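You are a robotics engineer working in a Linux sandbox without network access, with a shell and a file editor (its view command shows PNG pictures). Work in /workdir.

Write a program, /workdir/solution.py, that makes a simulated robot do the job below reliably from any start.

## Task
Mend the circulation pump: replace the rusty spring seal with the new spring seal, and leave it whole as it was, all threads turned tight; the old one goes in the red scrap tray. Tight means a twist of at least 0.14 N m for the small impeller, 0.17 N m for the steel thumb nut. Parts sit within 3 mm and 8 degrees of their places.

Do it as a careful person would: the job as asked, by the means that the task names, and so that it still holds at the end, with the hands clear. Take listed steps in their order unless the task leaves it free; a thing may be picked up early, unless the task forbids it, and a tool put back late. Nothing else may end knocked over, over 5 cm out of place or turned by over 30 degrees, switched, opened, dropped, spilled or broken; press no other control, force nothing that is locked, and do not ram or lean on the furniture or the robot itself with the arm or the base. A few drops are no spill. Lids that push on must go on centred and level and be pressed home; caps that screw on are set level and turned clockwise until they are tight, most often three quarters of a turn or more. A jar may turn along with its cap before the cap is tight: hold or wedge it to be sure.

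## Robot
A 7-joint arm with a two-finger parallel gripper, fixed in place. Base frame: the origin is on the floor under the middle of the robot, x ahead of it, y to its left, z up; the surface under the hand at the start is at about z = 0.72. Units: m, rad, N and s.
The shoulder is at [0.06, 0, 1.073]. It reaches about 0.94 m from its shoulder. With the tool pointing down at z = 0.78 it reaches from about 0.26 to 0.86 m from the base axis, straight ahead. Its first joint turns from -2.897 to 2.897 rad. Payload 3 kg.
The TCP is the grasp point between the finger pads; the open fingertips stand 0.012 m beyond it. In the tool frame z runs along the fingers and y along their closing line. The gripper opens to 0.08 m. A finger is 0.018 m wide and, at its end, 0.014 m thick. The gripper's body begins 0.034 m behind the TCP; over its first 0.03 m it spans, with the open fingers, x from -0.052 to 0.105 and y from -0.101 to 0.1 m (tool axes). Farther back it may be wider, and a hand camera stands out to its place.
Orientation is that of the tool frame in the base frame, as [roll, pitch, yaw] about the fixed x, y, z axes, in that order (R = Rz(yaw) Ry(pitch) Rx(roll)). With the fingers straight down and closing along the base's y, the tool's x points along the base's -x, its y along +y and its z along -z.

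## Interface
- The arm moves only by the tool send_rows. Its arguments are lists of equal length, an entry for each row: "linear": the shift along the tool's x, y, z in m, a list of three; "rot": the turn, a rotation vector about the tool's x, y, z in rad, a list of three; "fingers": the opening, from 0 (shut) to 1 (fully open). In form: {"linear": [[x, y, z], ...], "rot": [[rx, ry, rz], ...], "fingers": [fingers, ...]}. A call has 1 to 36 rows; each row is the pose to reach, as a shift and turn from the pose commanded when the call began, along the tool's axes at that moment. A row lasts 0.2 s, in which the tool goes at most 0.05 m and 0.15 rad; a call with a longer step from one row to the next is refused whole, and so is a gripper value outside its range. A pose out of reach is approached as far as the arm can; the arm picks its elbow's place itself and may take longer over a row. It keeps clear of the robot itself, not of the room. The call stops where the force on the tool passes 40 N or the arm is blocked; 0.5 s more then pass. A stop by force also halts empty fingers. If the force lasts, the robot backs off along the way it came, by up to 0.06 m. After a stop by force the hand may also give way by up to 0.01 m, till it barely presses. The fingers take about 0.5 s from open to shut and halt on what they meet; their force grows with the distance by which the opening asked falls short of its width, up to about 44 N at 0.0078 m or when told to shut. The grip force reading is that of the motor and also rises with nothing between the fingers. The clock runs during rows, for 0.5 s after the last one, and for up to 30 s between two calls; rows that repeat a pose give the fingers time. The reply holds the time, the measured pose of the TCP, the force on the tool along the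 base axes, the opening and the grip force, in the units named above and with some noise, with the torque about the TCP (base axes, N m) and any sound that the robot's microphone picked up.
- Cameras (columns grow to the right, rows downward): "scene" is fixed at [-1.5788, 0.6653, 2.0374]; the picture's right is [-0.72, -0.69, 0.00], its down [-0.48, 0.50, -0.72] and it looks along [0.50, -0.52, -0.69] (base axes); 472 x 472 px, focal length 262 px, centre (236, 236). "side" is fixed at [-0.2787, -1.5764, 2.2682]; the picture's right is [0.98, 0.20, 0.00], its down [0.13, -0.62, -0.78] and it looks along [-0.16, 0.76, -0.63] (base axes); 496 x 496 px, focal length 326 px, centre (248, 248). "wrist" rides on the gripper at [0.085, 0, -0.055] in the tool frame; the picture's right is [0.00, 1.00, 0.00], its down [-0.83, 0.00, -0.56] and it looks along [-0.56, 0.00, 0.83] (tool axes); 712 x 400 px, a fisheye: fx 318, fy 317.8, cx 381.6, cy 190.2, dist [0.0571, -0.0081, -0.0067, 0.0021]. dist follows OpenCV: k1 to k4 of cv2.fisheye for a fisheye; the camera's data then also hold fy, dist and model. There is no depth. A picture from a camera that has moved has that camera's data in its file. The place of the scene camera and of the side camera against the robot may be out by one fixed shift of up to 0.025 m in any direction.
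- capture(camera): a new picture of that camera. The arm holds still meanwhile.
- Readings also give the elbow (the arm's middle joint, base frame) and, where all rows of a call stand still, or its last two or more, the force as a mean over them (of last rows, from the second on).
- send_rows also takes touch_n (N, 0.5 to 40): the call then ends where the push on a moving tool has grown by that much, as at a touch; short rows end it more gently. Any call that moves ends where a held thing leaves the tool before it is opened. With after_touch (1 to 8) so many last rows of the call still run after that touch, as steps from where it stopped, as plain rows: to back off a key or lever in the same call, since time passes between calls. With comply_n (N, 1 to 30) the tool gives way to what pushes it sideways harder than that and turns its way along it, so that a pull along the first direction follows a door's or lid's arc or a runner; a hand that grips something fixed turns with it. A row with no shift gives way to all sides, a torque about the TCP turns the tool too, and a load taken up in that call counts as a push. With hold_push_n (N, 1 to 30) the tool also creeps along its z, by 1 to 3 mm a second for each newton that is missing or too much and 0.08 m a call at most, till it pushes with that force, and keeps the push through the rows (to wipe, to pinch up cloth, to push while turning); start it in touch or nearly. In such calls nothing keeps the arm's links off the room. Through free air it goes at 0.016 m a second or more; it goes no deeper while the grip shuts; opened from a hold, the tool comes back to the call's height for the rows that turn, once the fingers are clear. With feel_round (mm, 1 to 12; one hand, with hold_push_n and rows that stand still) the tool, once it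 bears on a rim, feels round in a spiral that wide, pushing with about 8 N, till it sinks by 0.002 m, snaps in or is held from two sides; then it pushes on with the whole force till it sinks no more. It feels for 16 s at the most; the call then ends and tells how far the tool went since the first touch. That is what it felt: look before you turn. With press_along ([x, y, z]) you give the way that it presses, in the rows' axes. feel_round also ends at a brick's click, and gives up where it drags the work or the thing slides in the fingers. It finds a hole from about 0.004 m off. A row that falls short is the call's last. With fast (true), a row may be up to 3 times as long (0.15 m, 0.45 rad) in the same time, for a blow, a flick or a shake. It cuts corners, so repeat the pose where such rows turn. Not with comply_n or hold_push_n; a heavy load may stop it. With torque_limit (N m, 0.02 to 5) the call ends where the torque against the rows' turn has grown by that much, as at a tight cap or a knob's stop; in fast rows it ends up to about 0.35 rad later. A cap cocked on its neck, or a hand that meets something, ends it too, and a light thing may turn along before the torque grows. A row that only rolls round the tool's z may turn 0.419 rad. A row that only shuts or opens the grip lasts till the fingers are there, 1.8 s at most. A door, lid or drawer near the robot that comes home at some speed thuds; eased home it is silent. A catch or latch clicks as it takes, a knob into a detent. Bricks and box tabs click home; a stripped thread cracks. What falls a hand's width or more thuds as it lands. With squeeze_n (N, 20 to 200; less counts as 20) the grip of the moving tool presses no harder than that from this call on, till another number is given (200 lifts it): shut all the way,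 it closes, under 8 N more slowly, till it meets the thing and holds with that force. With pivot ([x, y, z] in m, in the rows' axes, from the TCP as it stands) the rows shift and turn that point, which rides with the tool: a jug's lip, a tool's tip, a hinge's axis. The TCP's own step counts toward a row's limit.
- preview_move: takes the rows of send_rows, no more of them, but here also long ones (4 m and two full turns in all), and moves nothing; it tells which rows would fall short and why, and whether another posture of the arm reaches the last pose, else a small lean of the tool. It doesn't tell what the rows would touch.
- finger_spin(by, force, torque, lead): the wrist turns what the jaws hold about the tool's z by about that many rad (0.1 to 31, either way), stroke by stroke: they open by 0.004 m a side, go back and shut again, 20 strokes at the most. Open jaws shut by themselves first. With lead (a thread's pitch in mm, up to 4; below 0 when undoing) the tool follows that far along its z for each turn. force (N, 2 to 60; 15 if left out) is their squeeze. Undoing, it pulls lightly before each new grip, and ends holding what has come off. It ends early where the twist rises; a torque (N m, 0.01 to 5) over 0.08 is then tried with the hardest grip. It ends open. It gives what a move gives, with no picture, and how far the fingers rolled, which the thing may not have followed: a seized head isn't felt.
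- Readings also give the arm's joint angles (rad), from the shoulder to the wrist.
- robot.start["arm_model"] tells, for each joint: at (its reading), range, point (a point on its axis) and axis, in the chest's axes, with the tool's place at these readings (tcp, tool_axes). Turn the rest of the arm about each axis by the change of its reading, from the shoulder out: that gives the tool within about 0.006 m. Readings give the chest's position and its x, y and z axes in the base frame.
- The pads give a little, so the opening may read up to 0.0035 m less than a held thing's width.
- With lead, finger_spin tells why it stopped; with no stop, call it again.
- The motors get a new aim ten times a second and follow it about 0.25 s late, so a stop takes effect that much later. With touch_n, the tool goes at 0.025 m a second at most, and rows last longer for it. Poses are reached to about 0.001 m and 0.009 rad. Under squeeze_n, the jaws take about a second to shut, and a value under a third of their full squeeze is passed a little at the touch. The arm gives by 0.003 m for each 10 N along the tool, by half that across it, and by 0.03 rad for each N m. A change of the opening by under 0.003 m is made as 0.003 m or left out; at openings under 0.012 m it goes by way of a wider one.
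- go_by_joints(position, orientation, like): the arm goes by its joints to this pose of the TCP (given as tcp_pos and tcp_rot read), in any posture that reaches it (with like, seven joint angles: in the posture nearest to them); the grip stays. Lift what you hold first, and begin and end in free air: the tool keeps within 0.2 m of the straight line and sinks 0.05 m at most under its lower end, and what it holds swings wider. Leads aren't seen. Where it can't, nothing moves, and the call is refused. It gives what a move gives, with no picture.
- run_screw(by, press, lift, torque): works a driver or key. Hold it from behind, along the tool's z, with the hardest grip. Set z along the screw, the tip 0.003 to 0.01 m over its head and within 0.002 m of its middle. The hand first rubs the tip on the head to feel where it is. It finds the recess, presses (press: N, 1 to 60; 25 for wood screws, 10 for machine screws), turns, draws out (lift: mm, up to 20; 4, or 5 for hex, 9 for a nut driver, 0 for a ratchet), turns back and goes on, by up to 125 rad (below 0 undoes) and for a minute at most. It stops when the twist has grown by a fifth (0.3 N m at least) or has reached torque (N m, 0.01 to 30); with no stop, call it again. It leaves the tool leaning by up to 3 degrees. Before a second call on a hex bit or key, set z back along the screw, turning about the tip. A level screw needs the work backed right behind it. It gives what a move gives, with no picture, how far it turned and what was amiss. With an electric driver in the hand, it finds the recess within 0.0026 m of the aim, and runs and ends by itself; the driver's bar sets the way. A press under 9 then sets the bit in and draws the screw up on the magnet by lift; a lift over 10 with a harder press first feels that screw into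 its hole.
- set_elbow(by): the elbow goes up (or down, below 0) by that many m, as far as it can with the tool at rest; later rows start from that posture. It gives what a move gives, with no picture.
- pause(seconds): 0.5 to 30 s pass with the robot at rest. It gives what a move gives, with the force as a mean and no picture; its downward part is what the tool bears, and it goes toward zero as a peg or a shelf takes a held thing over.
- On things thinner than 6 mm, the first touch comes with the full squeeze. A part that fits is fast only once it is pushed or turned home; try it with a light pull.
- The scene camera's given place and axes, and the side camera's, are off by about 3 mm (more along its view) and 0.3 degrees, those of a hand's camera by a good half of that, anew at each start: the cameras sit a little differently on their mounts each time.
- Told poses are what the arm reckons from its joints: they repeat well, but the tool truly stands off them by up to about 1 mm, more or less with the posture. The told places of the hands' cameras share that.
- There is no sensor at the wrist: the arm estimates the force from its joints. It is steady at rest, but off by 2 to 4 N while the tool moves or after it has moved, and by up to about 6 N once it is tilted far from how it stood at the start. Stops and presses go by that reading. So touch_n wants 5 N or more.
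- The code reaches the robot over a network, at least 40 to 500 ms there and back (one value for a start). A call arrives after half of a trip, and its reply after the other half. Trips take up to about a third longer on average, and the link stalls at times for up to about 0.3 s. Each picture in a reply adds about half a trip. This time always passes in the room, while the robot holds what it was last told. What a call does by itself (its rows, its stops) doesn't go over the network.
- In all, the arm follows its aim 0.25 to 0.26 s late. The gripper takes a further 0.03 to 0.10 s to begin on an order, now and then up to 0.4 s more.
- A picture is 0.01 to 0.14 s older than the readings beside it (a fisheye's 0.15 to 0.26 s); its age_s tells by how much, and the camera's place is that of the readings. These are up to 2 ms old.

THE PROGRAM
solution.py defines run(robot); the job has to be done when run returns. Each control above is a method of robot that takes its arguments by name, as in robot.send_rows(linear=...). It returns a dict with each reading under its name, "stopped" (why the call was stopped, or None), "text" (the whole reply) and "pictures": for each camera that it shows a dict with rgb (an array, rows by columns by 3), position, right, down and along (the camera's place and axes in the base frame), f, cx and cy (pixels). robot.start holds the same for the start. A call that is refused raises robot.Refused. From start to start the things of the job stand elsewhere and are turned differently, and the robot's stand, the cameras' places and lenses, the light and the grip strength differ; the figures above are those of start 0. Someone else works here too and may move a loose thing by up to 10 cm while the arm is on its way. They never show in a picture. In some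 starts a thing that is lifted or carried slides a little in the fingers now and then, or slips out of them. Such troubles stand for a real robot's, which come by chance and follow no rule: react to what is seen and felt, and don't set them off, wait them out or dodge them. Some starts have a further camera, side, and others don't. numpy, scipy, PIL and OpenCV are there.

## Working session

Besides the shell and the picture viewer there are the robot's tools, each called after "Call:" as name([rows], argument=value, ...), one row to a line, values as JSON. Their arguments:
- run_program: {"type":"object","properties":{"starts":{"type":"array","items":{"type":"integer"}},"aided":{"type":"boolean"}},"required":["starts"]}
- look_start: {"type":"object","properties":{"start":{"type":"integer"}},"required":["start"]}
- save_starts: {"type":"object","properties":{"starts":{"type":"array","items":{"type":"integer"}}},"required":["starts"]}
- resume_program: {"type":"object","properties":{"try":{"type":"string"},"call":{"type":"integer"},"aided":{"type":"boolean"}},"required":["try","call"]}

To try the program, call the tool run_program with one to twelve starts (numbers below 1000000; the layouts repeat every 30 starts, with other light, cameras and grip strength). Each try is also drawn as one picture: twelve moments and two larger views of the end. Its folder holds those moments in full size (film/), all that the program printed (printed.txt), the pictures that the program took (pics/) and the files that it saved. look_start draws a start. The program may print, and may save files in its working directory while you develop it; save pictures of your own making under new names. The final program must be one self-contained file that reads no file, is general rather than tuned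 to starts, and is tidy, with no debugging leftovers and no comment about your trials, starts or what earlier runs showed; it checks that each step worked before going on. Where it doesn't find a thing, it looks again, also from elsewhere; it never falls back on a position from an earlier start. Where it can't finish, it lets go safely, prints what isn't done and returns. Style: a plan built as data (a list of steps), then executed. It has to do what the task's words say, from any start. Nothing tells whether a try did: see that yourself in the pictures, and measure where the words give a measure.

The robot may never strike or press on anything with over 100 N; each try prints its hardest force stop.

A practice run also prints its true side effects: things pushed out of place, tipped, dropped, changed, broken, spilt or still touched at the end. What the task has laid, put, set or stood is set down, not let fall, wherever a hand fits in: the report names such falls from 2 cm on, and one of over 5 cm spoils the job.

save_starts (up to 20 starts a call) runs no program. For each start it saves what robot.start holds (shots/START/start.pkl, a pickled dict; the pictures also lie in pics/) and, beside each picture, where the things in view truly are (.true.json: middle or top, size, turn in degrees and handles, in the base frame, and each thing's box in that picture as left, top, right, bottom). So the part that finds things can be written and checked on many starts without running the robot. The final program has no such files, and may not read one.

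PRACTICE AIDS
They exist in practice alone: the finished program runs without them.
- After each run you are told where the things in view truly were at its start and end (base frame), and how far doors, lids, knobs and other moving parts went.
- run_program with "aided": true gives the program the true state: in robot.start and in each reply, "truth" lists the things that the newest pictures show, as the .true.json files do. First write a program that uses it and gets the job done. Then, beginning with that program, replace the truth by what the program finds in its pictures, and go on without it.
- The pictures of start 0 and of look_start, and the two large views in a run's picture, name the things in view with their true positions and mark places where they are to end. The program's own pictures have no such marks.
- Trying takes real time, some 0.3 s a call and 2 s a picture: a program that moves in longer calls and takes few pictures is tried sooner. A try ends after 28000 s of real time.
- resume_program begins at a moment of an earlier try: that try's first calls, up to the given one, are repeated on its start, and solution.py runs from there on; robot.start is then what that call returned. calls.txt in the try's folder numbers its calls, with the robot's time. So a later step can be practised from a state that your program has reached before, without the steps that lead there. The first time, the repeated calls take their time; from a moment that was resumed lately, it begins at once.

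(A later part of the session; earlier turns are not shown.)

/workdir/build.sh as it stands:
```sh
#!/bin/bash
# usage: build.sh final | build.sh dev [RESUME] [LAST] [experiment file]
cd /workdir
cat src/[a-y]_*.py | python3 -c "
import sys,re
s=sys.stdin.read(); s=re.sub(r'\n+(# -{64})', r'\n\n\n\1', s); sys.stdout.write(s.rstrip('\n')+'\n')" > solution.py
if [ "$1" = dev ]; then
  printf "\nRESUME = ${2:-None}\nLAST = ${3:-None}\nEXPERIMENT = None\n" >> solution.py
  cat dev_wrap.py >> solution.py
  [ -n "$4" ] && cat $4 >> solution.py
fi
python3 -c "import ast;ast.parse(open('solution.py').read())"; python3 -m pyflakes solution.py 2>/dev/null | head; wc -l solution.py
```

```bash
cd /workdir && cat src/e_mechanic.py src/f_plan.py
```

```text
# ---------------------------------------------------------------- the work

@dataclass
class Hold:
    """How a part sits in the hand."""
    part: Part
    offset: np.ndarray       # its origin in the tool frame
    turn: float              # its yaw less the hand's
    tilt: float              # the hand's tilt at which it is upright
    seen: np.ndarray = None  # its origin as the wrist camera makes it out


NUTS = ("left nut", "right nut", "rear nut")
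KINDS = {**dict.fromkeys(NUTS, NUT), "housing": HOUSING, "wear ring": RING, "impeller": IMPELLER,
         "rusty seal": OLD_SEAL, "new seal": NEW_SEAL}


class Mechanic:
    """The skills that the plan is made of."""
    HOVER = 0.06
    TILTS = np.radians([0, -7, -14, -21, -30, -40, -52, 7, 14, 28])
    MARGINS = {0.0: 99, 0.003: 0.5, 0.006: 0.15, 0.012: 0.08}  # room round the hand, and the cost of lacking it
    LOOKOUTS = ((-0.02, 0.16, 0), (-0.02, -0.12, 0), (-0.02, 0.36, 0), (0.02, 0.1, -1), (0.02, -0.08, 1),
                (-0.08, 0.0, 0))

    def __init__(self, robot):
        self.robot, self.arm = robot, Arm(robot)
        self.mount, self.parts = np.zeros(6), {}
        self.view = self.bench = self.hold = None

    # ------------------------------------------------------------ looking

    def look(self):
        picture = self.robot.capture(camera="wrist")["pictures"]["wrist"]
        self.view = View(picture, self.arm.tcp, self.arm.axes, self.arm.width, self.mount)
        return self.view

    def look_from(self, tcp, yaw, tilt=-0.3):
        """Looks from a place, or from as near to it as the arm reaches with ease."""
        while self.arm.stretch(tcp, tool_axes(yaw, tilt)) > 0.96:
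            tcp = tcp - 0.01 * heading(self.arm.bearing(tcp))
        if self.bench:
            self.travel(tcp, yaw, tilt)
        else:
            self.arm.move(tcp, yaw, tilt)
        return self.look()

    def look_about(self, near=None):
        """Yields views of the table, first those of a likely place."""
        pump, (right, left) = self.bench.pump, self.bench.span
        likely = [] if near is None else [(*local(pump, near[:3])[:2], 0)]
        for u, v, side in [*likely, *self.LOOKOUTS]:
            place = [np.clip(u, -0.1, 0.03), np.clip(v, right + 0.08, left - 0.13), 0.22]
            yield self.look_from(placed(pump, place), pump[3] + side * 1.3)

    def search(self, part, near=None):
        for view in self.look_about(near):
            self.bench.review(view)
            if self.bench.find(view, part, view.tcp, 0.26):
                return
        raise Setback("a part is not to be seen on the table")

    def search_tray(self):
        if not any(self.bench.find_tray(view) for view in self.look_about(self.bench.tray)):
            raise Setback("the red tray is not to be seen")

    def find_pump(self):
        """Gives the pump's rough pose and a view of it from above."""
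        arm, ahead = self.arm, self.arm.bearing(self.arm.tcp)
        for swing in (None, 0.0, 0.6, 1.2, 0.4, -0.4, -1.2):
            if swing is None:
                view = self.look()
            else:
                view = self.look_from(arm.shoulder + 0.45 * heading(ahead + swing) + 0.03 * UP, ahead + swing, 0.0)
            pump, score = spot_pump(view, TABLE_GUESS)
            if score > 0.15:
                bearing = arm.bearing(pump)
                view = self.look_from(placed(np.array([*pump[:3], bearing]), [-0.07, -0.05, 0.35]), bearing)
                pump, score = spot_pump(view, TABLE_GUESS)
                if score > 0.3:
                    return pump, view
        raise Setback("the pump is not to be seen")

    # ------------------------------------------------------------ getting about

    def bulk(self, opening):
        """Points on the hand and under what it holds, in the tool frame."""
        hold, points = self.hold, [hand_points(opening)]
        for drum in hold.part.kind.shape if hold else ():
            rim = circle(drum.radius) + [drum.x, drum.y, max(drum.bottom, 0.004)]
            points.append(hold.offset + placed(np.array([0, 0, 0, hold.turn]), rim) @ tool_axes(0, hold.tilt))
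        return np.concatenate(points)

    def travel(self, tcp, yaw, tilt=0.0, opening=None):
        """Takes the hand up, across and down, high enough to clear everything on the way."""
        arm, bench = self.arm, self.bench
        heights = bench.heights([0.012])
        if apart(tcp, arm.aim) > 0.03:  # a loose part may have been moved into the way
            heights = np.maximum(heights, bench.level + HOUSING.height + 0.008)
        path = arm.path(tcp, yaw, tilt, 0.01)
        points = self.bulk(max(arm.opening, opening or 0))
        room = bench.clearance(heights, path[:, :3], tool_axes(path[:, 3], path[:, 4]), points)
        floor = (path[:, 2:3] - room).max() + 0.002
        if floor > arm.aim[2] + 0.001:
            arm.rise(floor)
        arm.move([*tcp[:2], max(tcp[2], floor)], yaw, tilt, opening)
        if floor > tcp[2] + 0.001:
            arm.move(tcp, step=0.035)

    def turning_tilts(self, pose, yaws, tilts):
        """The tilts to which the hand goes on from these, to turn a tipped part towards upright."""
        least, most = self.TILTS.min(), self.TILTS.max()
        if pose[4] > 2:
            return np.where(tilts > (least + most) / 2, least, most)
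        return np.where(np.cos(yaws - pose[3]) > 0, most, least)

    def choose_hand(self, part, feet, costs, tilts, blocked=()):
        """The best foot for a part, and the hand's place, yaw and tilt to hold it there.

        blocked lists yaws and tilts at which the hand has met something.
        """
        arm, bench, kind = self.arm, self.bench, part.kind
        count = 24 if len(feet) > 1 else 60
        yaws, tilts = (grid.ravel() for grid in np.meshgrid(arm.yaw + np.arange(count) * 2 * np.pi / count, tilts))
        axes, points, heights = tool_axes(yaws, tilts), self.bulk(kind.opening), bench.heights(self.MARGINS, part)
        reach = -axes @ self.hold.offset if self.hold else kind.grip_height(tilts)[:, None] * UP
        awkward = 0.3 * (tilts != 0) + 0.2 * abs(tilts)
        if not self.hold and tipped(part.pose):
            askew = abs(np.sin(part.pose[4]) * np.sin(yaws - part.pose[3])) > 0.06
            awkward = 99 * askew + 2 * (np.pi / 2 - abs(self.turning_tilts(part.pose, yaws, tilts) - tilts)) ** 2
        for yaw, tilt in blocked:
            awkward = awkward + np.exp(-(wrap(yaws - yaw) / 0.3) ** 2 - ((tilts - tilt) / 0.1) ** 2)
        best, choice = 90, None
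        for index in np.argsort(costs)[:300]:
            if costs[index] + awkward.min() > best:
                break
            tcps = feet[index] + reach
            turns, wrists = arm.turn_to(tcps, yaws)
            able = (abs(wrists) < arm.WRIST_LIMIT) & (arm.stretch(tcps, axes) < 1)
            if kind.keyed and not self.hold:
                able &= abs(arm.turn_to(part.home, yaws + part.home[3] - part.pose[3])[1]) < arm.WRIST_LIMIT
            total = np.where(able, costs[index] + awkward + 0.01 * abs(turns) + 0.1 * (abs(wrists) > arm.SWING), 99)
            hopeful = total < best
            cramped = bench.clearance(heights, tcps[hopeful], axes[hopeful], points) < 0
            total[hopeful] += cramped @ list(self.MARGINS.values())
            pick = np.argmin(total)
            if total[pick] < best:
                best, choice = total[pick], (feet[index], tcps[pick], yaws[pick], tilts[pick])
        if choice is None:
            raise Cramped("there is no room for the hand")
        return choice

    def hovers_over(self, tcp, yaw, tilt):
        arm = self.arm
        return apart(tcp, arm.tcp) < 0.015 and abs(wrap(yaw - arm.yaw)) < 0.05 and abs(tilt - arm.tilt) < 0.05

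    # ------------------------------------------------------------ holding

    def grip(self, part):
        """Shuts the fingers on a part. Tells whether they have it."""
        arm, kind = self.arm, part.kind
        arm.set_fingers(kind.width - 0.008)
        if not -0.0038 < arm.width - kind.width < 0.002:
            arm.set_fingers(kind.opening)
            return False
        offset, tilt = (part.pose[:3] - arm.tcp) @ arm.axes * [1, 0, 1], arm.tilt
        if tipped(part.pose):
            tilt = float(self.turning_tilts(part.pose, arm.yaw, tilt))
            offset = -kind.grip_height(tilt) * UP @ tool_axes(0, tilt)
        self.hold, arm.load, part.pose = Hold(part, offset, part.pose[3] - arm.yaw, tilt), kind.width, None
        return True

    def held_pose(self, offset=None):
        offset = self.hold.offset if offset is None else offset
        return np.array([*(self.arm.tcp + self.arm.axes @ offset), self.arm.yaw + self.hold.turn])

    def let_go(self):
        part = self.hold.part
        part.pose, self.hold, self.arm.load = self.held_pose(), None, None
        self.arm.set_fingers(part.kind.opening)

    def note_hold(self):
        """Takes down how a part that was just gripped looks in the hand. Tells whether it sits well."""
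        pose, match = self.bench.align(self.look(), self.hold.part.kind, self.held_pose(), 0.005)
        if match < 0.35 or apart(pose, self.held_pose()) > 0.003:
            return False
        self.hold.seen, self.hold.turn = (pose[:3] - self.arm.tcp) @ self.arm.axes, pose[3] - self.arm.yaw
        return True

    def recheck_hold(self):
        """Measures how far the part has slid or turned in the fingers. Tells whether it still sits well."""
        hold, kind = self.hold, self.hold.part.kind
        before = self.held_pose(hold.seen)
        pose, match = fit(self.look(), kind.shape, before, 0.007, "zw" if kind.keyed else "z", 0.15)
        if match < 0.35:
            return False
        slide = (pose - before)[:3] @ self.arm.axes
        hold.offset, hold.seen, hold.turn = hold.offset + slide, hold.seen + slide, hold.turn + (pose - before)[3]
        return hold.offset[2] < kind.grip + 0.004

    def note_slip(self):
        """Gives up the hold of a part that has fallen, and finds it again."""
        part, where = self.hold.part, self.held_pose()
        self.hold, self.arm.load, part.fitted = None, None, False
        self.arm.move(self.arm.aim + 0.02 * UP, opening=part.kind.opening)
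        if apart(where, part.home) < 0.02 and self.feel_top(part) > -0.001:
            part.fitted = True
        else:
            part.pose = None
            self.search(part, where)

    # ------------------------------------------------------------ loose parts

    def pick_up(self, part):
        """Grips a loose part, with the hand tilted where there is no other way."""
        arm, bench, kind = self.arm, self.bench, part.kind
        fresh, blocked = False, []
        for _ in range(12):
            if part.pose is None:
                self.search(part)
            foot, tcp, yaw, tilt = self.choose_hand(part, [part.pose[:3]], [0.0], self.TILTS, blocked)
            if fresh and self.hovers_over(tcp, yaw, tilt):
                arm.move(tcp + self.HOVER * UP, opening=kind.opening)
                arm.lower(tcp[2], slow=0.008)
                if arm.tcp[2] > tcp[2] + 0.0025:
                    blocked.append((yaw, tilt))
                elif self.grip(part):
                    if self.note_hold():
                        return
                    self.let_go()
                arm.rise(tcp[2] + self.HOVER)
            else:
                self.travel(tcp + self.HOVER * UP, yaw, tilt, kind.opening)
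            fresh = part in bench.review(self.look())
            if not fresh:
                part.pose = None
                self.search(part, foot)
        raise Setback("a loose part cannot be gripped")

    def set_down(self, spots):
        """Stands the held part on the best of the places that spots() gives, and looks where it is."""
        arm, bench, part = self.arm, self.bench, self.hold.part
        under, blocked = None, []
        for _ in range(8):
            feet, costs = spots()
            if under is not None:
                costs = costs - 0.03 * (apart(feet, under) < 0.006)
            foot, tcp, yaw, tilt = self.choose_hand(part, feet, costs, [self.hold.tilt], blocked)
            if under is not None and self.hovers_over(tcp, yaw, tilt):
                arm.move(tcp + self.HOVER * UP)
                arm.lower(tcp[2] - 0.005)
                if arm.tcp[2] < tcp[2] + 0.0075:
                    self.let_go()
                    part.pose[2] = foot[2]
                    arm.rise(tcp[2] + self.HOVER)
                    if part not in bench.review(self.look()):
                        part.pose = None
                        self.search(part, foot)
                    return
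                blocked.append((yaw, tilt))
                arm.rise(tcp[2] + self.HOVER)
            else:
                self.travel(tcp + self.HOVER * UP, yaw, tilt)
            bench.review(self.look())
            under = foot
        raise Setback("there is no place to set a part down")

    def put_aside(self):
        part = self.hold.part
        self.set_down(lambda: self.bench.free_spots(part, self.arm.shoulder))

    def tray_spots(self):
        """Places in the tray, which is looked for if it is not under the hand as expected."""
        if apart(self.view.tcp, self.bench.tray) < 0.04 and not self.bench.find_tray(self.view):
            self.search_tray()
        return self.bench.tray_spots()

    def take(self, part):
        """Gets a part into the hand, from wherever it is."""
        housing = self.parts["housing"]
        if self.hold and self.hold.part is not part:
            self.put_aside()
        if part.fitted:
            self.take_off(part)
        elif not self.hold:
            try:
                self.pick_up(part)
            except Cramped:
                if part is housing or housing.fitted or apart(housing.pose, part.pose) > 0.19:
                    raise
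                self.pick_up(housing)
                self.put_aside()
                self.pick_up(part)

    # ------------------------------------------------------------ at the pump

    def reach_round(self, part, way=0):
        """Puts the open fingers round a fitted part, with the wrist wound up for a turn that way."""
        arm, kind = self.arm, part.kind
        tcp = part.pose[:3] + kind.grip * UP
        yaw = arm.yaw_for(tcp, -way * arm.SWING) if way else part.home[3]
        self.travel(tcp + 0.022 * UP, yaw, 0.0, kind.opening)
        arm.settle(tcp + 0.022 * UP)
        if arm.lower(tcp[2], slow=0.0) and arm.tcp[2] > tcp[2] + 0.002:
            raise Setback("something is in the way of the fingers")

    def feel_top(self, part):
        """Presses the fingertips on a part's place. Gives how far its top stands over where it belongs."""
        arm, kind = self.arm, part.kind
        tcp = part.home[:3] + (kind.height + FINGERTIP) * UP
        above = tcp + (kind.rest + 0.016) * UP
        self.travel(above, arm.yaw if kind.turns else part.home[3], 0.0, kind.feeler)
        arm.settle(above)
        arm.lower(tcp[2] - 0.004 - 0.0004 * kind.push, kind.push, slow=kind.rest + 0.014)
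        height = arm.tcp[2] - tcp[2]
        part.pose = part.home + [0, 0, max(height, 0), 0]
        arm.rise(above[2])
        return height

    def unscrew(self, part):
        """Turns a part until a light pull lifts it off its thread."""
        arm, kind = self.arm, part.kind
        rise = kind.rest * arm.SWING / (np.pi * kind.turns)
        top = part.home[2] + kind.rest
        self.reach_round(part, -1)
        for _ in range(int(2 * kind.rest / rise) + 3):
            left = top - part.pose[2]
            arm.stroke(-1, np.clip(left, 0, rise), kind.width - 0.008)
            part.pose, z = part.pose + [0, 0, np.clip(left, 0, rise), 0], arm.aim[2]
            if left < 1.3 * rise:
                if not self.grip(part):
                    raise Setback("the fingers have lost a threaded part")
                if not arm.rise(z + 0.007, step=0.0012, touch_n=7):
                    return
                arm.rise(z)
                self.let_go()
                part.pose[:2] = part.home[:2]
            arm.wind_up(-1, kind.opening)
        raise Setback("a thread does not come undone")

    def offer(self, part):
        """Lowers the held part onto its stud, shaft or seat until it rests there."""
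        arm, kind, hold = self.arm, part.kind, self.hold
        above = part.home[:3] + (kind.entry + 0.012) * UP

        def hand():
            yaw = arm.yaw_for(above, -arm.SWING) if kind.turns else part.home[3] - kind.keyed * hold.turn
            return above - tool_axes(yaw) @ hold.offset, yaw

        def height():
            return self.held_pose()[2] - part.home[2] - kind.rest

        self.travel(*hand())
        if not self.recheck_hold():
            return False
        arm.settle(*hand())
        arm.lower(arm.aim[2] - height() - 0.005, 7.0, slow=0.022)
        if height() > 0.002:
            self.recheck_hold()
        if height() > 0.002:
            arm.send([(0, 0, 0, 0, 0, 0, arm.opening)] * 3, hold_push_n=8, feel_round=4)
            arm.lower(arm.aim[2] - height() - 0.005, 7.0)
        return height() < 0.002

    def mount_part(self, part):
        """Fetches a loose part and brings it onto its place, still held."""
        for _ in range(5):
            self.take(part)
            if self.hold.tilt == 0 and self.hold.seen is not None and self.offer(part):
                return
            self.put_aside()
        raise Setback("a part does not go onto its place")

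    # ------------------------------------------------------------ steps of the plan

    def survey(self):
        """Measures the pump, the camera's mounting and the table, and finds the tray and the new seal."""
        arm, self.bench = self.arm, None
        pump, first = self.find_pump()
        views = [self.look_from(placed(pump, [-0.08, 0.16, 0.38]), pump[3]), first]
        views += [self.look_from(placed(pump, [0, 0, 0.21]), pump[3] + turn, 0.0) for turn in (1.57, 0, -1.57)]
        pump, self.mount, misses = calibrate(views, pump)
        if (misses < 2.5).sum() < 8:
            raise Setback("the pump's nuts are not seen clearly")
        top = NUT.seat + NUT.height + FINGERTIP
        arm.move(placed(pump, [*STUDS[0], top + 0.03]), opening=0.0)
        if not arm.lower(pump[2] + top - 0.012):
            raise Setback("no nut is felt where it is seen")
        pump[2] = arm.tcp[2] - top
        arm.move(arm.aim + 0.04 * UP, opening=NUT.opening)
        pump, self.mount, _ = calibrate(views, pump)

        bench = self.bench = Bench(pump, views)
        places = dict(zip(NUTS, STUDS))
        for name, kind in KINDS.items():
            home = np.array([*placed(pump, [*places.get(name, (0, 0)), kind.seat]), pump[3]])
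            self.parts[name] = Part(kind, home) if kind is NEW_SEAL else Part(kind, home, home.copy())
        bench.parts, seal, housing = list(self.parts.values()), self.parts["new seal"], self.parts["housing"]
        seal.fitted = False
        if not any(bench.find_tray(view) for view in views[:2]):
            self.search_tray()
        if not any(bench.find(view, seal, view.tcp, 0.3) for view in views):
            self.search(seal)
        feet, costs = bench.free_spots(housing, arm.shoulder)
        housing.spot = feet[np.argmin(costs)] if len(feet) else None

    def take_off(self, part):
        """Unscrews or lifts a part off the pump."""
        arm, kind = self.arm, part.kind
        if not part.fitted:
            return
        if kind.turns:
            self.unscrew(part)
        else:
            self.reach_round(part)
            if not self.grip(part):
                raise Setback("a part is not where it belongs")
        z = arm.aim[2]
        if arm.rise(part.home[2] + kind.grip + kind.entry + 0.008, step=0.004, touch_n=30):
            arm.rise(z, step=0.004)
            self.let_go()
            raise Setback("a part does not come off")
        part.fitted = False

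    def park(self, part):
        """Stands a part on the table, out of the way."""
        if self.hold or part.fitted or part.pose is None or part.pose[2] > self.bench.level + 0.02:
            self.take(part)
            self.put_aside()

    def scrap(self, part):
        """Stands a part in the red tray, unless it is seen to be there."""
        for _ in range(4):
            if not self.hold and not part.fitted:
                self.search_tray()
                if not self.bench.find(self.view, part, self.bench.tray, 0.2):
                    self.search(part, part.pose)
                if self.bench.in_tray(part.pose[:3], -0.01):
                    return
            self.take(part)
            self.set_down(self.tray_spots)
        raise Setback("the part is not in the tray")

    def put_on(self, part):
        """Puts a part in its place, and presses or screws it home."""
        arm, kind = self.arm, part.kind
        if not part.fitted:
            self.mount_part(part)
            if kind.turns:
                arm.rise(arm.aim[2] - 0.0007)
                arm.stroke(1, -0.0007, arm.opening)
            else:
                arm.lower(part.home[2] + self.hold.offset[2] - 0.003 - 0.0004 * kind.push, kind.push, slow=0.03)
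            self.let_go()
            part.fitted, part.pose = True, np.array([*part.home[:2], part.pose[2], part.home[3]])
        elif kind.turns:
            self.reach_round(part, 1)
        if kind.turns:
            self.run_down(part)
        if abs(self.feel_top(part)) > 0.0018:
            self.take_off(part)
            raise Setback("a part does not go home")

    def run_down(self, part):
        """Spins a part down its thread with a light grip, which slips once it is home."""
        arm, kind = self.arm, part.kind
        drop = kind.rest * arm.SWING / (np.pi * kind.turns)
        arm.wind_up(1, kind.opening)
        arm.move(part.pose[:3] + kind.grip * UP)
        for left in range(int(np.ceil(kind.rest / drop)), 0, -1):
            step = np.clip(part.pose[2] - part.home[2], 0, drop)
            arm.stroke(1, -step, kind.width - 0.005, arm.ROLL_PER_ROW if left > 2 else arm.SLIDING_ROLL)
            part.pose = part.pose - [0, 0, step, 0]
            arm.wind_up(1, kind.opening)

    def resists(self, part):
        """Tells whether a threaded part holds against more than the twist that counts as tight."""
        arm = self.arm
        arm.set_fingers(part.kind.opening)
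        arm.roll(0.1)
        arm.set_fingers(0.0)
        return arm.roll(0.3, 0.03, torque_limit=part.kind.twist + 0.03)

    def tighten(self, part):
        """Turns a part with the hardest grip, which slips on it once it is tight, and tries it twice."""
        arm = self.arm
        self.reach_round(part, 1)
        for _ in range(5):
            arm.set_fingers(0.0)
            arm.roll(3.0, 0.12)
            tight = self.resists(part) and self.resists(part)
            arm.wind_up(1, part.kind.opening)
            if tight:
                return
        raise Setback("a thread does not come tight")

    def withdraw(self):
        """Lifts the hand clear, and checks that the pump is whole."""
        pump = self.bench.pump
        view = self.look_from(placed(pump, [0, 0, 0.25]), pump[3])
        if any(fit(view, NUT.shape, self.parts[nut].home, 0.002)[1] < 0.25 for nut in NUTS):
            raise Setback("the pump does not look whole")

    # ------------------------------------------------------------ carrying out

    def perform(self, step):
        """Does a step, again after a setback. Gives the last setback if it never works out."""
        slipped = False
        for _ in range(5):
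            try:
                if slipped and self.hold:
                    self.note_slip()
                step.skill(self, *([self.parts[step.part]] if step.part else []))
                return None
            except (Setback, self.robot.Refused) as error:
                setback, slipped = error, isinstance(error, Slipped)
                print(f"{step}: {setback}")
        return setback

    def give_up(self):
        """Sets down what is in the hand and lifts the hand clear."""
        try:
            if self.hold:
                self.put_aside()
            self.arm.rise(max(self.arm.aim[2], TABLE_GUESS + 0.25))
        except (Setback, self.robot.Refused) as setback:
            print(f"The hand cannot be cleared: {setback}")


# ---------------------------------------------------------------- the plan

class Step(NamedTuple):
    skill: object
    part: str = ""

    def __str__(self):
        return f"{self.skill.__name__.replace('_', ' ')} {self.part}".strip()


PLAN = [
    Step(Mechanic.survey),
    *(Step(skill, part) for part in (*NUTS, "housing", "wear ring", "impeller")
      for skill in (Mechanic.take_off, Mechanic.park)),
    Step(Mechanic.take_off, "rusty seal"),
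    Step(Mechanic.scrap, "rusty seal"),
    Step(Mechanic.put_on, "new seal"),
    Step(Mechanic.put_on, "impeller"),
    Step(Mechanic.tighten, "impeller"),
    Step(Mechanic.put_on, "wear ring"),
    Step(Mechanic.put_on, "housing"),
    *(Step(Mechanic.put_on, nut) for nut in NUTS),
    *(Step(Mechanic.tighten, nut) for nut in NUTS),
    Step(Mechanic.scrap, "rusty seal"),
    Step(Mechanic.withdraw),
]


def run(robot):
    mechanic = Mechanic(robot)
    for index, step in enumerate(PLAN):
        setback = mechanic.perform(step)
        if setback:
            mechanic.give_up()
            print("Not done:", "; ".join(map(str, PLAN[index:])))
            return
    print("The pump is mended, and the rusty seal is in the scrap tray.")
```

```bash
cd /workdir && cat dev_wrap.py ex14.py ex12.py t_common.py ed.py sl.sh; ls runs | tail -30
```

```text
# ================================================================ development only
import pickle as _pickle, functools as _ft, time as _time, traceback as _tb, os as _os
_LOG = open("log.txt", "w")
_S = dict(n=0, t=0.0, depth=0, truth=None, m=None, views={})
def _log(s):
    _LOG.write(f"{_S['n']:4d} {_S['t']:6.1f} " + "  " * _S["depth"] + s + "\n"); _LOG.flush()
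def _mm(a): return str(np.round(np.asarray(a, float) * 1000, 1).tolist()).replace(" ", "")
def _name(part):
    return next((k for k, v in _S["m"].parts.items() if v is part), "?")
_TN = {"nut": "nut", "housing": "housing", "wear ring": "wear", "impeller": "impeller", "rusty seal": "rusty", "new seal": "new"}
def _true(part, near):
    if not _S["truth"] or near is None: return ""
    key = next(v for k, v in _TN.items() if k in _name(part))
    c = [t for t in _S["truth"] if key in t["name"] and "centre" in t]
    if not c: return " (no truth)"
    t = min(c, key=lambda t: np.linalg.norm(np.array(t["centre"][:2]) - near[:2]))
    p = np.array([*t["centre"][:2], t["foot_top_z"][0]]); y = ""
    if key == "housing":
        p += 0.0035 * heading(np.radians(t["yaw"] + 90)); y = f" dyaw {np.degrees(wrap(near[3] - np.radians(t['yaw'] + 90))):.1f}"
    return f" est-true {_mm(near[:3] - p)} tilt {t['tilt']} yaw {t['yaw']}{y}"
DROP = dict(per_m=0.0, most=0, rng=None, only=None)
def _maybe_drop(name, kw):
    m = _S["m"]
    if name != "send_rows" or not DROP["most"] or m is None or not m.hold or not m.arm.load or m.hold.part.fitted: return False
    if DROP["only"] and not any(k in _name(m.hold.part) for k in DROP["only"]): return False
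    if DROP["rng"] is None: DROP["rng"] = np.random.default_rng(int(m.bench.pump[0] * 1e7) % 100000 + DROP.get("seed", 0))
    steps = np.linalg.norm(np.diff(np.vstack([[0, 0, 0], kw["linear"]]), axis=0), axis=1)
    hit = np.flatnonzero(DROP["rng"].random(len(steps)) < DROP["per_m"] * steps)
    if not len(hit): return False
    k = hit[0]; DROP["most"] -= 1
    for key in ("linear", "rot", "fingers"): kw[key] = list(kw[key][:k + 3])
    kw["fingers"][min(k + 1, len(kw["fingers"]) - 1):] = [(m.arm.load + 0.008) / 0.08] * (len(kw["fingers"]) - min(k + 1, len(kw["fingers"]) - 1))
    at = m.arm.aim + m.arm.aim_axes @ np.array(kw["linear"][k]); _S["drop"] = local(m.bench.pump, at + m.arm.aim_axes @ m.hold.offset)
    _log(f"DROP {_name(m.hold.part)} at {_mm(_S['drop'])}"); return True
class _Proxy:
    def __init__(s, r): s._r = r; s.start = r.start; s.Refused = r.Refused
    def __getattr__(s, name):
        def call(**kw):
            cut = _maybe_drop(name, kw)
            try: rep = getattr(s._r, name)(**kw)
            except s.Refused as e:
                _S["n"] += 1; _log(f"!! REFUSED {name} {e}"); raise
            _S["n"] += 1
            if cut and not rep["stopped"]: rep = dict(rep, stopped="DROP: the held thing left the tool")
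            if name == "capture":
                _S["truth"] = rep.get("truth"); a = _S["m"].arm
                _S["views"][_S["n"]] = dict(tcp=a.tcp, axes=a.axes, width=a.width, mount=_S["m"].mount, truth=rep.get("truth"), cam={k: v for k, v in rep["pictures"]["wrist"].items() if k != "rgb"})
                _pickle.dump(_S["views"], open("views.pkl", "wb")); _log("picture")
            else:
                _S["t"] = rep["time_s"]; o = {k: v for k, v in kw.items() if k not in ("linear", "rot", "fingers")}
                extra = [l for l in rep["text"].split("\n") if "reach" in l or "felt" in l or "feel" in l]
                _log(f". {len(kw.get('linear', []))}r d{_mm(kw['linear'][-1]) if 'linear' in kw else ''} rz{kw['rot'][-1][2] if 'rot' in kw else 0:.2f} f{kw['fingers'][-1] * 80 if 'fingers' in kw else 0:.0f} {o or ''} -> {_mm(rep['tcp_pos'])} w{rep['width'] * 1000:.1f} g{rep['grip_force']:.0f} F{np.round(rep['wrist_force']).astype(int).tolist()} Tz{rep['ft_torque'][2]:.2f} J7 {rep['joint angles'][6] + .785:.2f}"
                     + (f" STOP {rep['stopped'][:70]}" if rep["stopped"] else "") + (f" HEARD {rep['heard']}" if rep.get("heard") else "") + (f" {extra}" if extra and not rep["stopped"] or "feel_round" in kw else ""))
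            return rep
        return call
def _wrap(cls, name):
    f = getattr(cls, name)
    @_ft.wraps(f)
    def g(self, *a, **k):
        part = next((x for x in a if isinstance(x, Part)), None) or (getattr(self, "hold", None) and self.hold.part)
        _log(f"> {name} {_name(part) if part else ''}"); _S["depth"] += 1
        try: r = f(self, *a, **k)
        except Exception as e:
            _S["depth"] -= 1; _log(f"!! {name}: {type(e).__name__} {e}"); raise
        _S["depth"] -= 1; m = _S["m"]; s = ""
        if name == "choose_hand": s = f"uv {_mm(local(m.bench.pump, r[0]))} yaw {np.degrees(wrap(r[2] - m.bench.pump[3])):.0f} tilt {np.degrees(r[3]):.0f}"
        elif name in ("note_hold", "recheck_hold"): s = f"{r} offset {_mm(m.hold.offset)} seen {_mm(m.hold.seen) if m.hold.seen is not None else None} turn {np.degrees(wrap(m.hold.turn)):.1f}" + _true(part, m.held_pose())
        elif name == "feel_top": s = f"{r * 1000:.1f} mm"
        elif name == "review": s = "; ".join(f"{_name(p)} {_mm(local(m.bench.pump, p.pose[:3]))}" + _true(p, p.pose) for p in r)
        elif name == "search": s = _mm(local(m.bench.pump, part.pose[:3])) + _true(part, part.pose)
        elif name == "offer": s = f"{r} h {_mm(m.held_pose()[:3] - part.home[:3])}"
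        elif name == "survey":
            s = f"pump {_mm(m.bench.pump[:3])} {np.degrees(m.bench.pump[3]):.1f} mount {_mm(m.mount)} span {_mm(m.bench.span)} tray {_mm(local(m.bench.pump, m.bench.tray[:3]))} seal {_mm(local(m.bench.pump, m.parts['new seal'].pose[:3]))} housing spot {_mm(local(m.bench.pump, m.parts['housing'].spot))}"
        elif r is not None and not isinstance(r, tuple): s = str(r)
        if s: _log(f"< {name} {s}")
        return r
    setattr(cls, name, g)
_steps = [(s.skill.__name__, s.part) for s in PLAN]
for _n in ("survey find_pump search search_tray choose_hand note_hold recheck_hold note_slip pick_up set_down feel_top unscrew offer "
           "take_off park scrap put_on run_down resists tighten withdraw give_up").split(): _wrap(Mechanic, _n)
_wrap(Bench, "review")
PLAN = [Step(getattr(Mechanic, n), p) for n, p in _steps]
_KN = {k: v for k, v in globals().items() if isinstance(v, Kind)}
def _save(m, index):
    if m.bench is None or m.hold: return
    b = {k: v for k, v in vars(m.bench).items() if k not in ("parts", "flat", "cells", "backdrop", "rim_gap")}
    b["backdrop"], b["rim_gap"] = np.float32(m.bench.backdrop), np.float32(m.bench.rim_gap)
    st = dict(index=index, call=_S["n"], mount=m.mount, arm={k: v for k, v in vars(m.arm).items() if k != "robot"}, bench=b if index <= 1 else {"tray": m.bench.tray},
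              parts={n: dict(home=p.home, pose=p.pose, fitted=p.fitted, spot=p.spot) for n, p in m.parts.items()})
    _S.setdefault("states", {})[index] = _pickle.loads(_pickle.dumps(st)); _pickle.dump(_S["states"], open("states.pkl", "wb"))
def _load(robot, folder, index):
    states = _pickle.load(open(f"/workdir/runs/{folder}/states.pkl", "rb")); st = states[index]
    m = Mechanic.__new__(Mechanic); m.robot, m.mount, m.hold = robot, st["mount"], None
    m.arm = Arm.__new__(Arm); vars(m.arm).update(st["arm"], robot=robot)
    b = m.bench = Bench.__new__(Bench); vars(b).update(states[1]["bench"]); b.tray = st["bench"]["tray"]
    b.flat = b.CORNER + b.CELL * np.stack([*np.indices(b.SIZE), np.zeros(b.SIZE)], -1); b.cells = placed(b.pump, b.flat)
    m.parts = {n: Part(KINDS[n], **p) for n, p in st["parts"].items()}; b.parts = list(m.parts.values())
    m.view = type("V", (), dict(tcp=np.zeros(3)))
    _S["n"] = st["call"]; _S["states"] = {k: v for k, v in states.items() if k <= index}
    return m
def run(robot):
    robot = _Proxy(robot); first = RESUME[1] if RESUME else 0
    m = _S["m"] = _load(robot, *RESUME) if RESUME else Mechanic(robot)
    try:
        if EXPERIMENT: return EXPERIMENT(m)
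        for index, step in list(enumerate(PLAN))[first:LAST]:
            _log(f"==== {index} {step}"); _save(m, index)
            setback = m.perform(step)
            if setback:
                m.give_up(); print("Not done from", index, step); return
        _save(m, index + 1); print(f"done, {_S['t']:.0f} s, cpu {_time.process_time():.0f}")
    except Exception:
        print(_tb.format_exc()[-1500:])
def _ex(m):
    m.survey(); arm, bench = m.arm, m.bench
    def truth(part, near):
        key = next(v for k, v in _TN.items() if k in _name(part))
        return min((t for t in _S["truth"] if key in t["name"] and "centre" in t), key=lambda t: apart(t["centre"], near))
    for name, ways in (("new seal", (1, -1, 1, -1)), ("left nut", (-1, 1, -1, 1)), ("rusty seal", (1, -1, 1, -1))):
        part = m.parts[name]; kind = part.kind
        if name == "rusty seal":
            for other in ("right nut", "rear nut", "housing", "wear ring", "impeller"): m.take(m.parts[other]); m.put_aside()
        m.take(part); m.put_aside()
        for count, way in enumerate(ways):
            t1 = m.TILTS.min() if way > 0 else m.TILTS.max(); t2 = m.TILTS.min() + m.TILTS.max() - t1
            first = not tipped(part.pose); real = part.pose.copy()
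            if count == 1: part.pose = np.array([*placed(real, kind.height * UP), real[3] + np.pi, np.pi / 2])
            foot, tcp, yaw, tilt = m.choose_hand(part, [bench.foot(part)], [0.0], [t1] if first else m.TILTS)
            m.travel(tcp + m.HOVER * UP, yaw, tilt, kind.opening); m.look()
            _log(f"SHOT {name} {real.round(4).tolist()}")
            arm.lower(tcp[2], slow=0.008); pose = real; miss = arm.tcp[2] - tcp[2]
            ok = m.grip(part); m.look()
            if not ok: print(name, "no grip", arm.width); break
            if first: m.hold.tilt = t2; m.hold.offset = -kind.grip_height(t2) * UP @ tool_axes(0, t2)
            axis = arm.axes.T @ axes_of(pose)[:, 2]; w = arm.width
            feet, costs = bench.free_spots(part, arm.shoulder)
            foot, tcp, yaw, tilt2 = m.choose_hand(part, feet, costs, [m.hold.tilt])
            m.travel(tcp + m.HOVER * UP, yaw, tilt2); arm.lower(tcp[2] - 0.005); miss2 = arm.tcp[2] - tcp[2]
            axis = arm.axes @ axis; m.let_go(); arm.rise(tcp[2] + m.HOVER); m.look(); t = truth(part, foot)
            print(name, "tilts", round(np.degrees(tilt)), round(np.degrees(tilt2)), "miss", _mm([miss, miss2, w]), "axis z", round(axis[2], 2), "->", t["tilt"], _mm(np.array(t["centre"]) - foot))
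            c = np.array(t["centre"]); psi = np.arctan2(axis[1], axis[0])
            if t["tilt"] > 150: part.pose = np.array([*c[:2], bench.level + kind.height, 0, np.pi])
            elif t["tilt"] > 60: part.pose = np.array([*(c - kind.height / 2 * heading(psi))[:2], bench.level + kind.width / 2, psi, np.pi / 2])
            else: part.pose = np.array([*c[:2], bench.level, 0])
            _log(f"SHOT {name} {part.pose.round(4).tolist()}")
            for turn in (0.3, 1.5, -1.1):
                try:
                    foot = bench.foot(part); y = bench.pump[3] + turn
                    room = bench.clearance(bench.heights([0.006], part), (foot + 0.0755 * UP)[None], tool_axes(np.array([y])), hand_points(0.035)).min()
                    m.travel(foot + (0.0755 - min(room, 0) if turn > 0 else 0.22) * UP, y, 0.0 if turn > 0 else -0.3); m.look(); _log(f"SHOT {name} {part.pose.round(4).tolist()}")
                except Setback as e: print(e)
EXPERIMENT = _ex
def _ex(m):
    m.survey(); DROP.update(per_m=7.0, most=99)
    def truth(part):
        key = next(v for k, v in _TN.items() if k in _name(part)); found = []
        for place in ([-0.03, 0.12, 0.25], [-0.03, -0.1, 0.25], [-0.02, 0.35, 0.25]):
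            m.look_from(placed(m.bench.pump, place), m.bench.pump[3])
            found = [t for t in _S["truth"] if key in t["name"] and "centre" in t
                     and all(o is part or o.pose is None or o.kind is not part.kind or apart(o.pose, t["centre"]) > 0.012 for o in m.parts.values())]
            if found: return found[0]
    for name in (*NUTS, "housing", "wear ring", "impeller", "rusty seal", "new seal"):
        part = m.parts[name]
        try:
            m.take(part)
            if name == "new seal": m.travel(part.home[:3] + 0.06 * UP, m.arm.yaw)
            m.set_down(m.tray_spots) if name == "rusty seal" else m.put_aside()
        except Slipped:
            m.hold, m.arm.load, part.fitted, part.pose = None, None, False, None
            m.arm.move(m.arm.aim + 0.03 * UP, opening=0.06); t = truth(part)
            print(name, "from", np.round(_S["drop"] * 1000).astype(int).tolist(), "->", t and (np.round(local(m.bench.pump, t["centre"]) * 1000).astype(int).tolist(), "tilt", t["tilt"]))
            if t:
                part.pose = np.array([*t["centre"][:2], t["foot_top_z"][0], 0])
                if part.pose[2] > m.bench.level + 0.03 and apart(part.pose, m.bench.pump) < (0.047 if "nut" in name else 0.1): return
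        except Setback as e:
            print(name, e); return
EXPERIMENT = _ex
import glob, pickle, numpy as np, cv2, time
import vw
src=''.join(open(f).read() for f in sorted(glob.glob('src/[a-y]_*.py')))
exec(compile(src,'main','exec'),globals())
def mk(p, mount=np.zeros(6)):
    if isinstance(p,str): p=vw.load(p)
    v=View(p,np.array(p['tcp_pos']),Rotation.from_euler('xyz',p['tcp_rot']).as_matrix(),p.get('width',0.08),np.array(mount)); v.truth=p.get('truth'); return v
def draw(v,shape,pose,half=60,scale=4,g=0.6,txt=''):
    pts,_,_=outline(v,shape,np.array(pose,float)); c=v.pixels(np.array(pose[:3])+UP*max(d.top for d in shape)/2); x0,y0=int(c[0])-half,int(c[1])-half
    x0=int(np.clip(x0,-390,700)); y0=int(np.clip(y0,-390,390))
    im=cv2.copyMakeBorder(np.ascontiguousarray(v.picture['rgb'][:,:,::-1]),400,400,400,400,0)[y0+400:y0+400+2*half,x0+400:x0+400+2*half]
    im=vw.gamma(cv2.resize(im,(int(2*half*scale),)*2,interpolation=cv2.INTER_CUBIC),g)
    for a,b in (v.pixels(pts)-[x0,y0]+.5)*scale-.5: cv2.circle(im,(int(round(a*8)),int(round(b*8))),7,(0,0,255),-1,cv2.LINE_AA,3)
    im=im[::-1,::-1].copy(); cv2.putText(im,txt,(4,16),0,.5,(255,0,255),2); return im

def lv(run, n, mount=None):
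    "the view taken at call n of a run"
    d=pickle.load(open(f'runs/{run}/views.pkl','rb'))[n]
    pic=dict(d['cam']); pic['rgb']=cv2.imread(f'runs/{run}/pics/{n+1:03d}_wrist.png' if False else sorted(glob.glob(f'runs/{run}/pics/*_wrist.png'))[1+sorted(pickle.load(open(f'runs/{run}/views.pkl','rb'))).index(n)])[:,:,::-1]
    v=View(pic,d['tcp'],d['axes'],d['width'],d['mount'] if mount is None else mount); v.truth=d['truth']; return v
def calls(run): return sorted(pickle.load(open(f'runs/{run}/views.pkl','rb')))
def show(v,s=1,g=.8): return vw.gamma(cv2.resize(np.ascontiguousarray(v.picture['rgb'][::-1,::-1,::-1]),None,fx=s,fy=s),g)
def state(r,index=None):
    st=pickle.load(open(f'runs/{r}/states.pkl','rb')); s=st[max(st) if index is None else index]
    m=Mechanic.__new__(Mechanic); m.mount,m.hold=s['mount'],None; m.arm=Arm.__new__(Arm); vars(m.arm).update(s['arm'])
    b=m.bench=Bench.__new__(Bench); vars(b).update(st[1]['bench']); b.tray=s['bench']['tray']
    b.flat=b.CORNER+b.CELL*np.stack([*np.indices(b.SIZE),np.zeros(b.SIZE)],-1); b.cells=placed(b.pump,b.flat)
    m.parts={n:Part(KINDS[n],**p) for n,p in s['parts'].items()}; b.parts=list(m.parts.values())
    return m
def sub(f, a, b):
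    f={'A':'src/a_model.py','B':'src/b_vision.py','C':'src/c_bench.py','D':'src/d_arm.py','M':'src/e_mechanic.py','P':'src/f_plan.py','W':'dev_wrap.py'}[f]
    s=open(f).read(); assert s.count(a)==1,(f,a,s.count(a)); open(f,'w').write(s.replace(a,b))
def between(f, a, b, new):
    f={'A':'src/a_model.py','B':'src/b_vision.py','C':'src/c_bench.py','D':'src/d_arm.py','M':'src/e_mechanic.py','P':'src/f_plan.py','W':'dev_wrap.py'}[f]
    s=open(f).read(); i=s.index(a); j=s.index(b,i+1) if b else len(s); open(f,'w').write(s[:i]+new+s[j:])
#!/bin/bash
# summary of a run's log
grep -E "====|< (survey|note_hold|recheck_hold|feel_top|offer|search)|!!|HEARD|feel_round|torque_limit|tilt -|tilt [1-9][0-9]" runs/$1/log.txt | grep -v "==== [0-9]* park" | sed -E 's/ +/ /g; s/stopped in //; s/the force on the tool changed.*/touch/; s/the torque grew.*/torque/' | cut -c1-${2:-200}
023_start33
023_start35
023_start37
023_start38
023_start39
023_start41
023_start42
023_start43
023_start46
023_start47
024_start60
024_start61
024_start62
024_start63
024_start64
024_start65
024_start66
024_start67
024_start68
024_start69
024_start70
024_start71
025_start72
025_start73
025_start74
025_start75
026_start76
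026_start77
026_start78
026_start79
```

```bash
cd /workdir && ./build.sh final
```

```text
1330 solution.py
```

Call:
run_program(starts=[100,101,102,103])

```text
start 100: the program ran to its end; ended at 1111 s after 549 calls; force stops 0; side effects: none; picture: runs/027_start100/film.png
truly, at the start (base frame, m): new spring seal middle [0.367, 0.522, 0.728], turned 87.0 degrees; small pump housing middle [0.482, 0.383, 0.828], turned -45.0 degrees; steel thumb nut middle [0.525, 0.426, 0.847], turned -45.0 degrees; steel thumb nut middle [0.427, 0.395, 0.847], turned -45.0 degrees; steel thumb nut middle [0.494, 0.328, 0.847], turned -45.0 degrees; red scrap tray top [0.261, 0.668, 0.724], turned -170.0 degrees
truly, at the end (base frame, m): wear ring middle [0.484, 0.386, 0.832], turned 98.0 degrees; small pump housing middle [0.482, 0.383, 0.828], turned -45.0 degrees; small impeller middle [0.484, 0.385, 0.823], turned -35.0 degrees; steel thumb nut middle [0.525, 0.426, 0.847], turned 106.0 degrees; steel thumb nut middle [0.427, 0.395, 0.847], turned -34.0 degrees; steel thumb nut middle [0.494, 0.328, 0.847], turned 165.0 degrees; rusty spring seal middle [0.26, 0.669, 0.732], turned -30.0 degrees; red scrap tray top [0.261, 0.668, 0.724], turned -170.0 degrees; pump leaflet middle [0.522, 0.715, 0.853], turned -51.0 degrees; red scrap tray middle [0.261, 0.668, 0.735], turned -170.0 degrees
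The pump is mended, and the rusty seal is in the scrap tray.

start 101: the program ran to its end; ended at 1121 s after 552 calls; force stops 0; side effects: none; picture: runs/027_start101/film.png
truly, at the start (base frame, m): new spring seal middle [0.368, 0.42, 0.728], turned -12.0 degrees; small pump housing middle [0.553, 0.383, 0.828], turned -45.0 degrees; small impeller middle [0.555, 0.385, 0.823], turned -45.0 degrees; steel thumb nut middle [0.596, 0.426, 0.847], turned -45.0 degrees; steel thumb nut middle [0.498, 0.395, 0.847], turned -45.0 degrees; steel thumb nut middle [0.565, 0.328, 0.847], turned -45.0 degrees; red scrap tray top [0.393, 0.615, 0.724], turned -40.0 degrees
truly, at the end (base frame, m): wear ring middle [0.556, 0.385, 0.832], turned 126.0 degrees; small pump housing middle [0.553, 0.383, 0.828], turned -45.0 degrees; small impeller middle [0.555, 0.385, 0.823], turned 12.0 degrees; steel thumb nut middle [0.596, 0.426, 0.847], turned 137.0 degrees; steel thumb nut middle [0.498, 0.395, 0.847], turned -74.0 degrees; steel thumb nut middle [0.565, 0.328, 0.847], turned 141.0 degrees; rusty spring seal middle [0.394, 0.615, 0.732], turned -45.0 degrees; red scrap tray top [0.393, 0.615, 0.724], turned -40.0 degrees; pump leaflet middle [0.618, 0.701, 0.853], turned -45.0 degrees; red scrap tray middle [0.393, 0.615, 0.735], turned -40.0 degrees
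The pump is mended, and the rusty seal is in the scrap tray.

start 102: the program ran to its end; ended at 1119 s after 544 calls; force stops 0; side effects: none; picture: runs/027_start102/film.png
truly, at the start (base frame, m): new spring seal middle [0.609, 0.498, 0.728], turned 111.0 degrees; small pump housing middle [0.623, 0.312, 0.828], turned -45.0 degrees; steel thumb nut middle [0.667, 0.356, 0.847], turned -45.0 degrees; steel thumb nut middle [0.569, 0.325, 0.847], turned -45.0 degrees; steel thumb nut middle [0.636, 0.257, 0.847], turned -45.0 degrees; red scrap tray top [0.476, 0.579, 0.724], turned 8.0 degrees
truly, at the end (base frame, m): wear ring middle [0.626, 0.315, 0.832], turned 140.0 degrees; small pump housing middle [0.624, 0.312, 0.828], turned -45.0 degrees; small impeller middle [0.626, 0.315, 0.823], turned -1.0 degrees; steel thumb nut middle [0.667, 0.356, 0.847], turned 137.0 degrees; steel thumb nut middle [0.569, 0.325, 0.847], turned -129.0 degrees; steel thumb nut middle [0.636, 0.257, 0.847], turned 139.0 degrees; rusty spring seal middle [0.475, 0.579, 0.732], turned -30.0 degrees; red scrap tray top [0.476, 0.579, 0.724], turned 8.0 degrees; red scrap tray middle [0.476, 0.579, 0.735], turned 8.0 degrees; pump leaflet middle [0.649, 0.682, 0.853], turned -44.0 degrees
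The pump is mended, and the rusty seal is in the scrap tray.

start 103: the program ran to its end; ended at 1149 s after 576 calls; force stops 0; side effects: none; picture: runs/027_start103/film.png
truly, at the start (base frame, m): new spring seal middle [0.606, 0.527, 0.728], turned 63.0 degrees; small pump housing middle [0.623, 0.383, 0.828], turned -45.0 degrees; steel thumb nut middle [0.667, 0.426, 0.847], turned -45.0 degrees; steel thumb nut middle [0.569, 0.395, 0.847], turned -45.0 degrees; steel thumb nut middle [0.636, 0.328, 0.847], turned -45.0 degrees; red scrap tray top [0.482, 0.621, 0.724], turned -90.0 degrees
truly, at the end (base frame, m): wear ring middle [0.625, 0.385, 0.832], turned 134.0 degrees; small pump housing middle [0.624, 0.383, 0.828], turned -45.0 degrees; small impeller middle [0.626, 0.385, 0.823], turned 8.0 degrees; steel thumb nut middle [0.667, 0.426, 0.847], turned -44.0 degrees; steel thumb nut middle [0.569, 0.395, 0.847], turned -100.0 degrees; steel thumb nut middle [0.636, 0.328, 0.847], turned 147.0 degrees; rusty spring seal middle [0.483, 0.622, 0.732], turned -60.0 degrees; red scrap tray top [0.482, 0.621, 0.724], turned -90.0 degrees; red scrap tray middle [0.482, 0.621, 0.735], turned -90.0 degrees; pump leaflet middle [0.653, 0.758, 0.853], turned -45.0 degrees
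The pump is mended, and the rusty seal is in the scrap tray.
```

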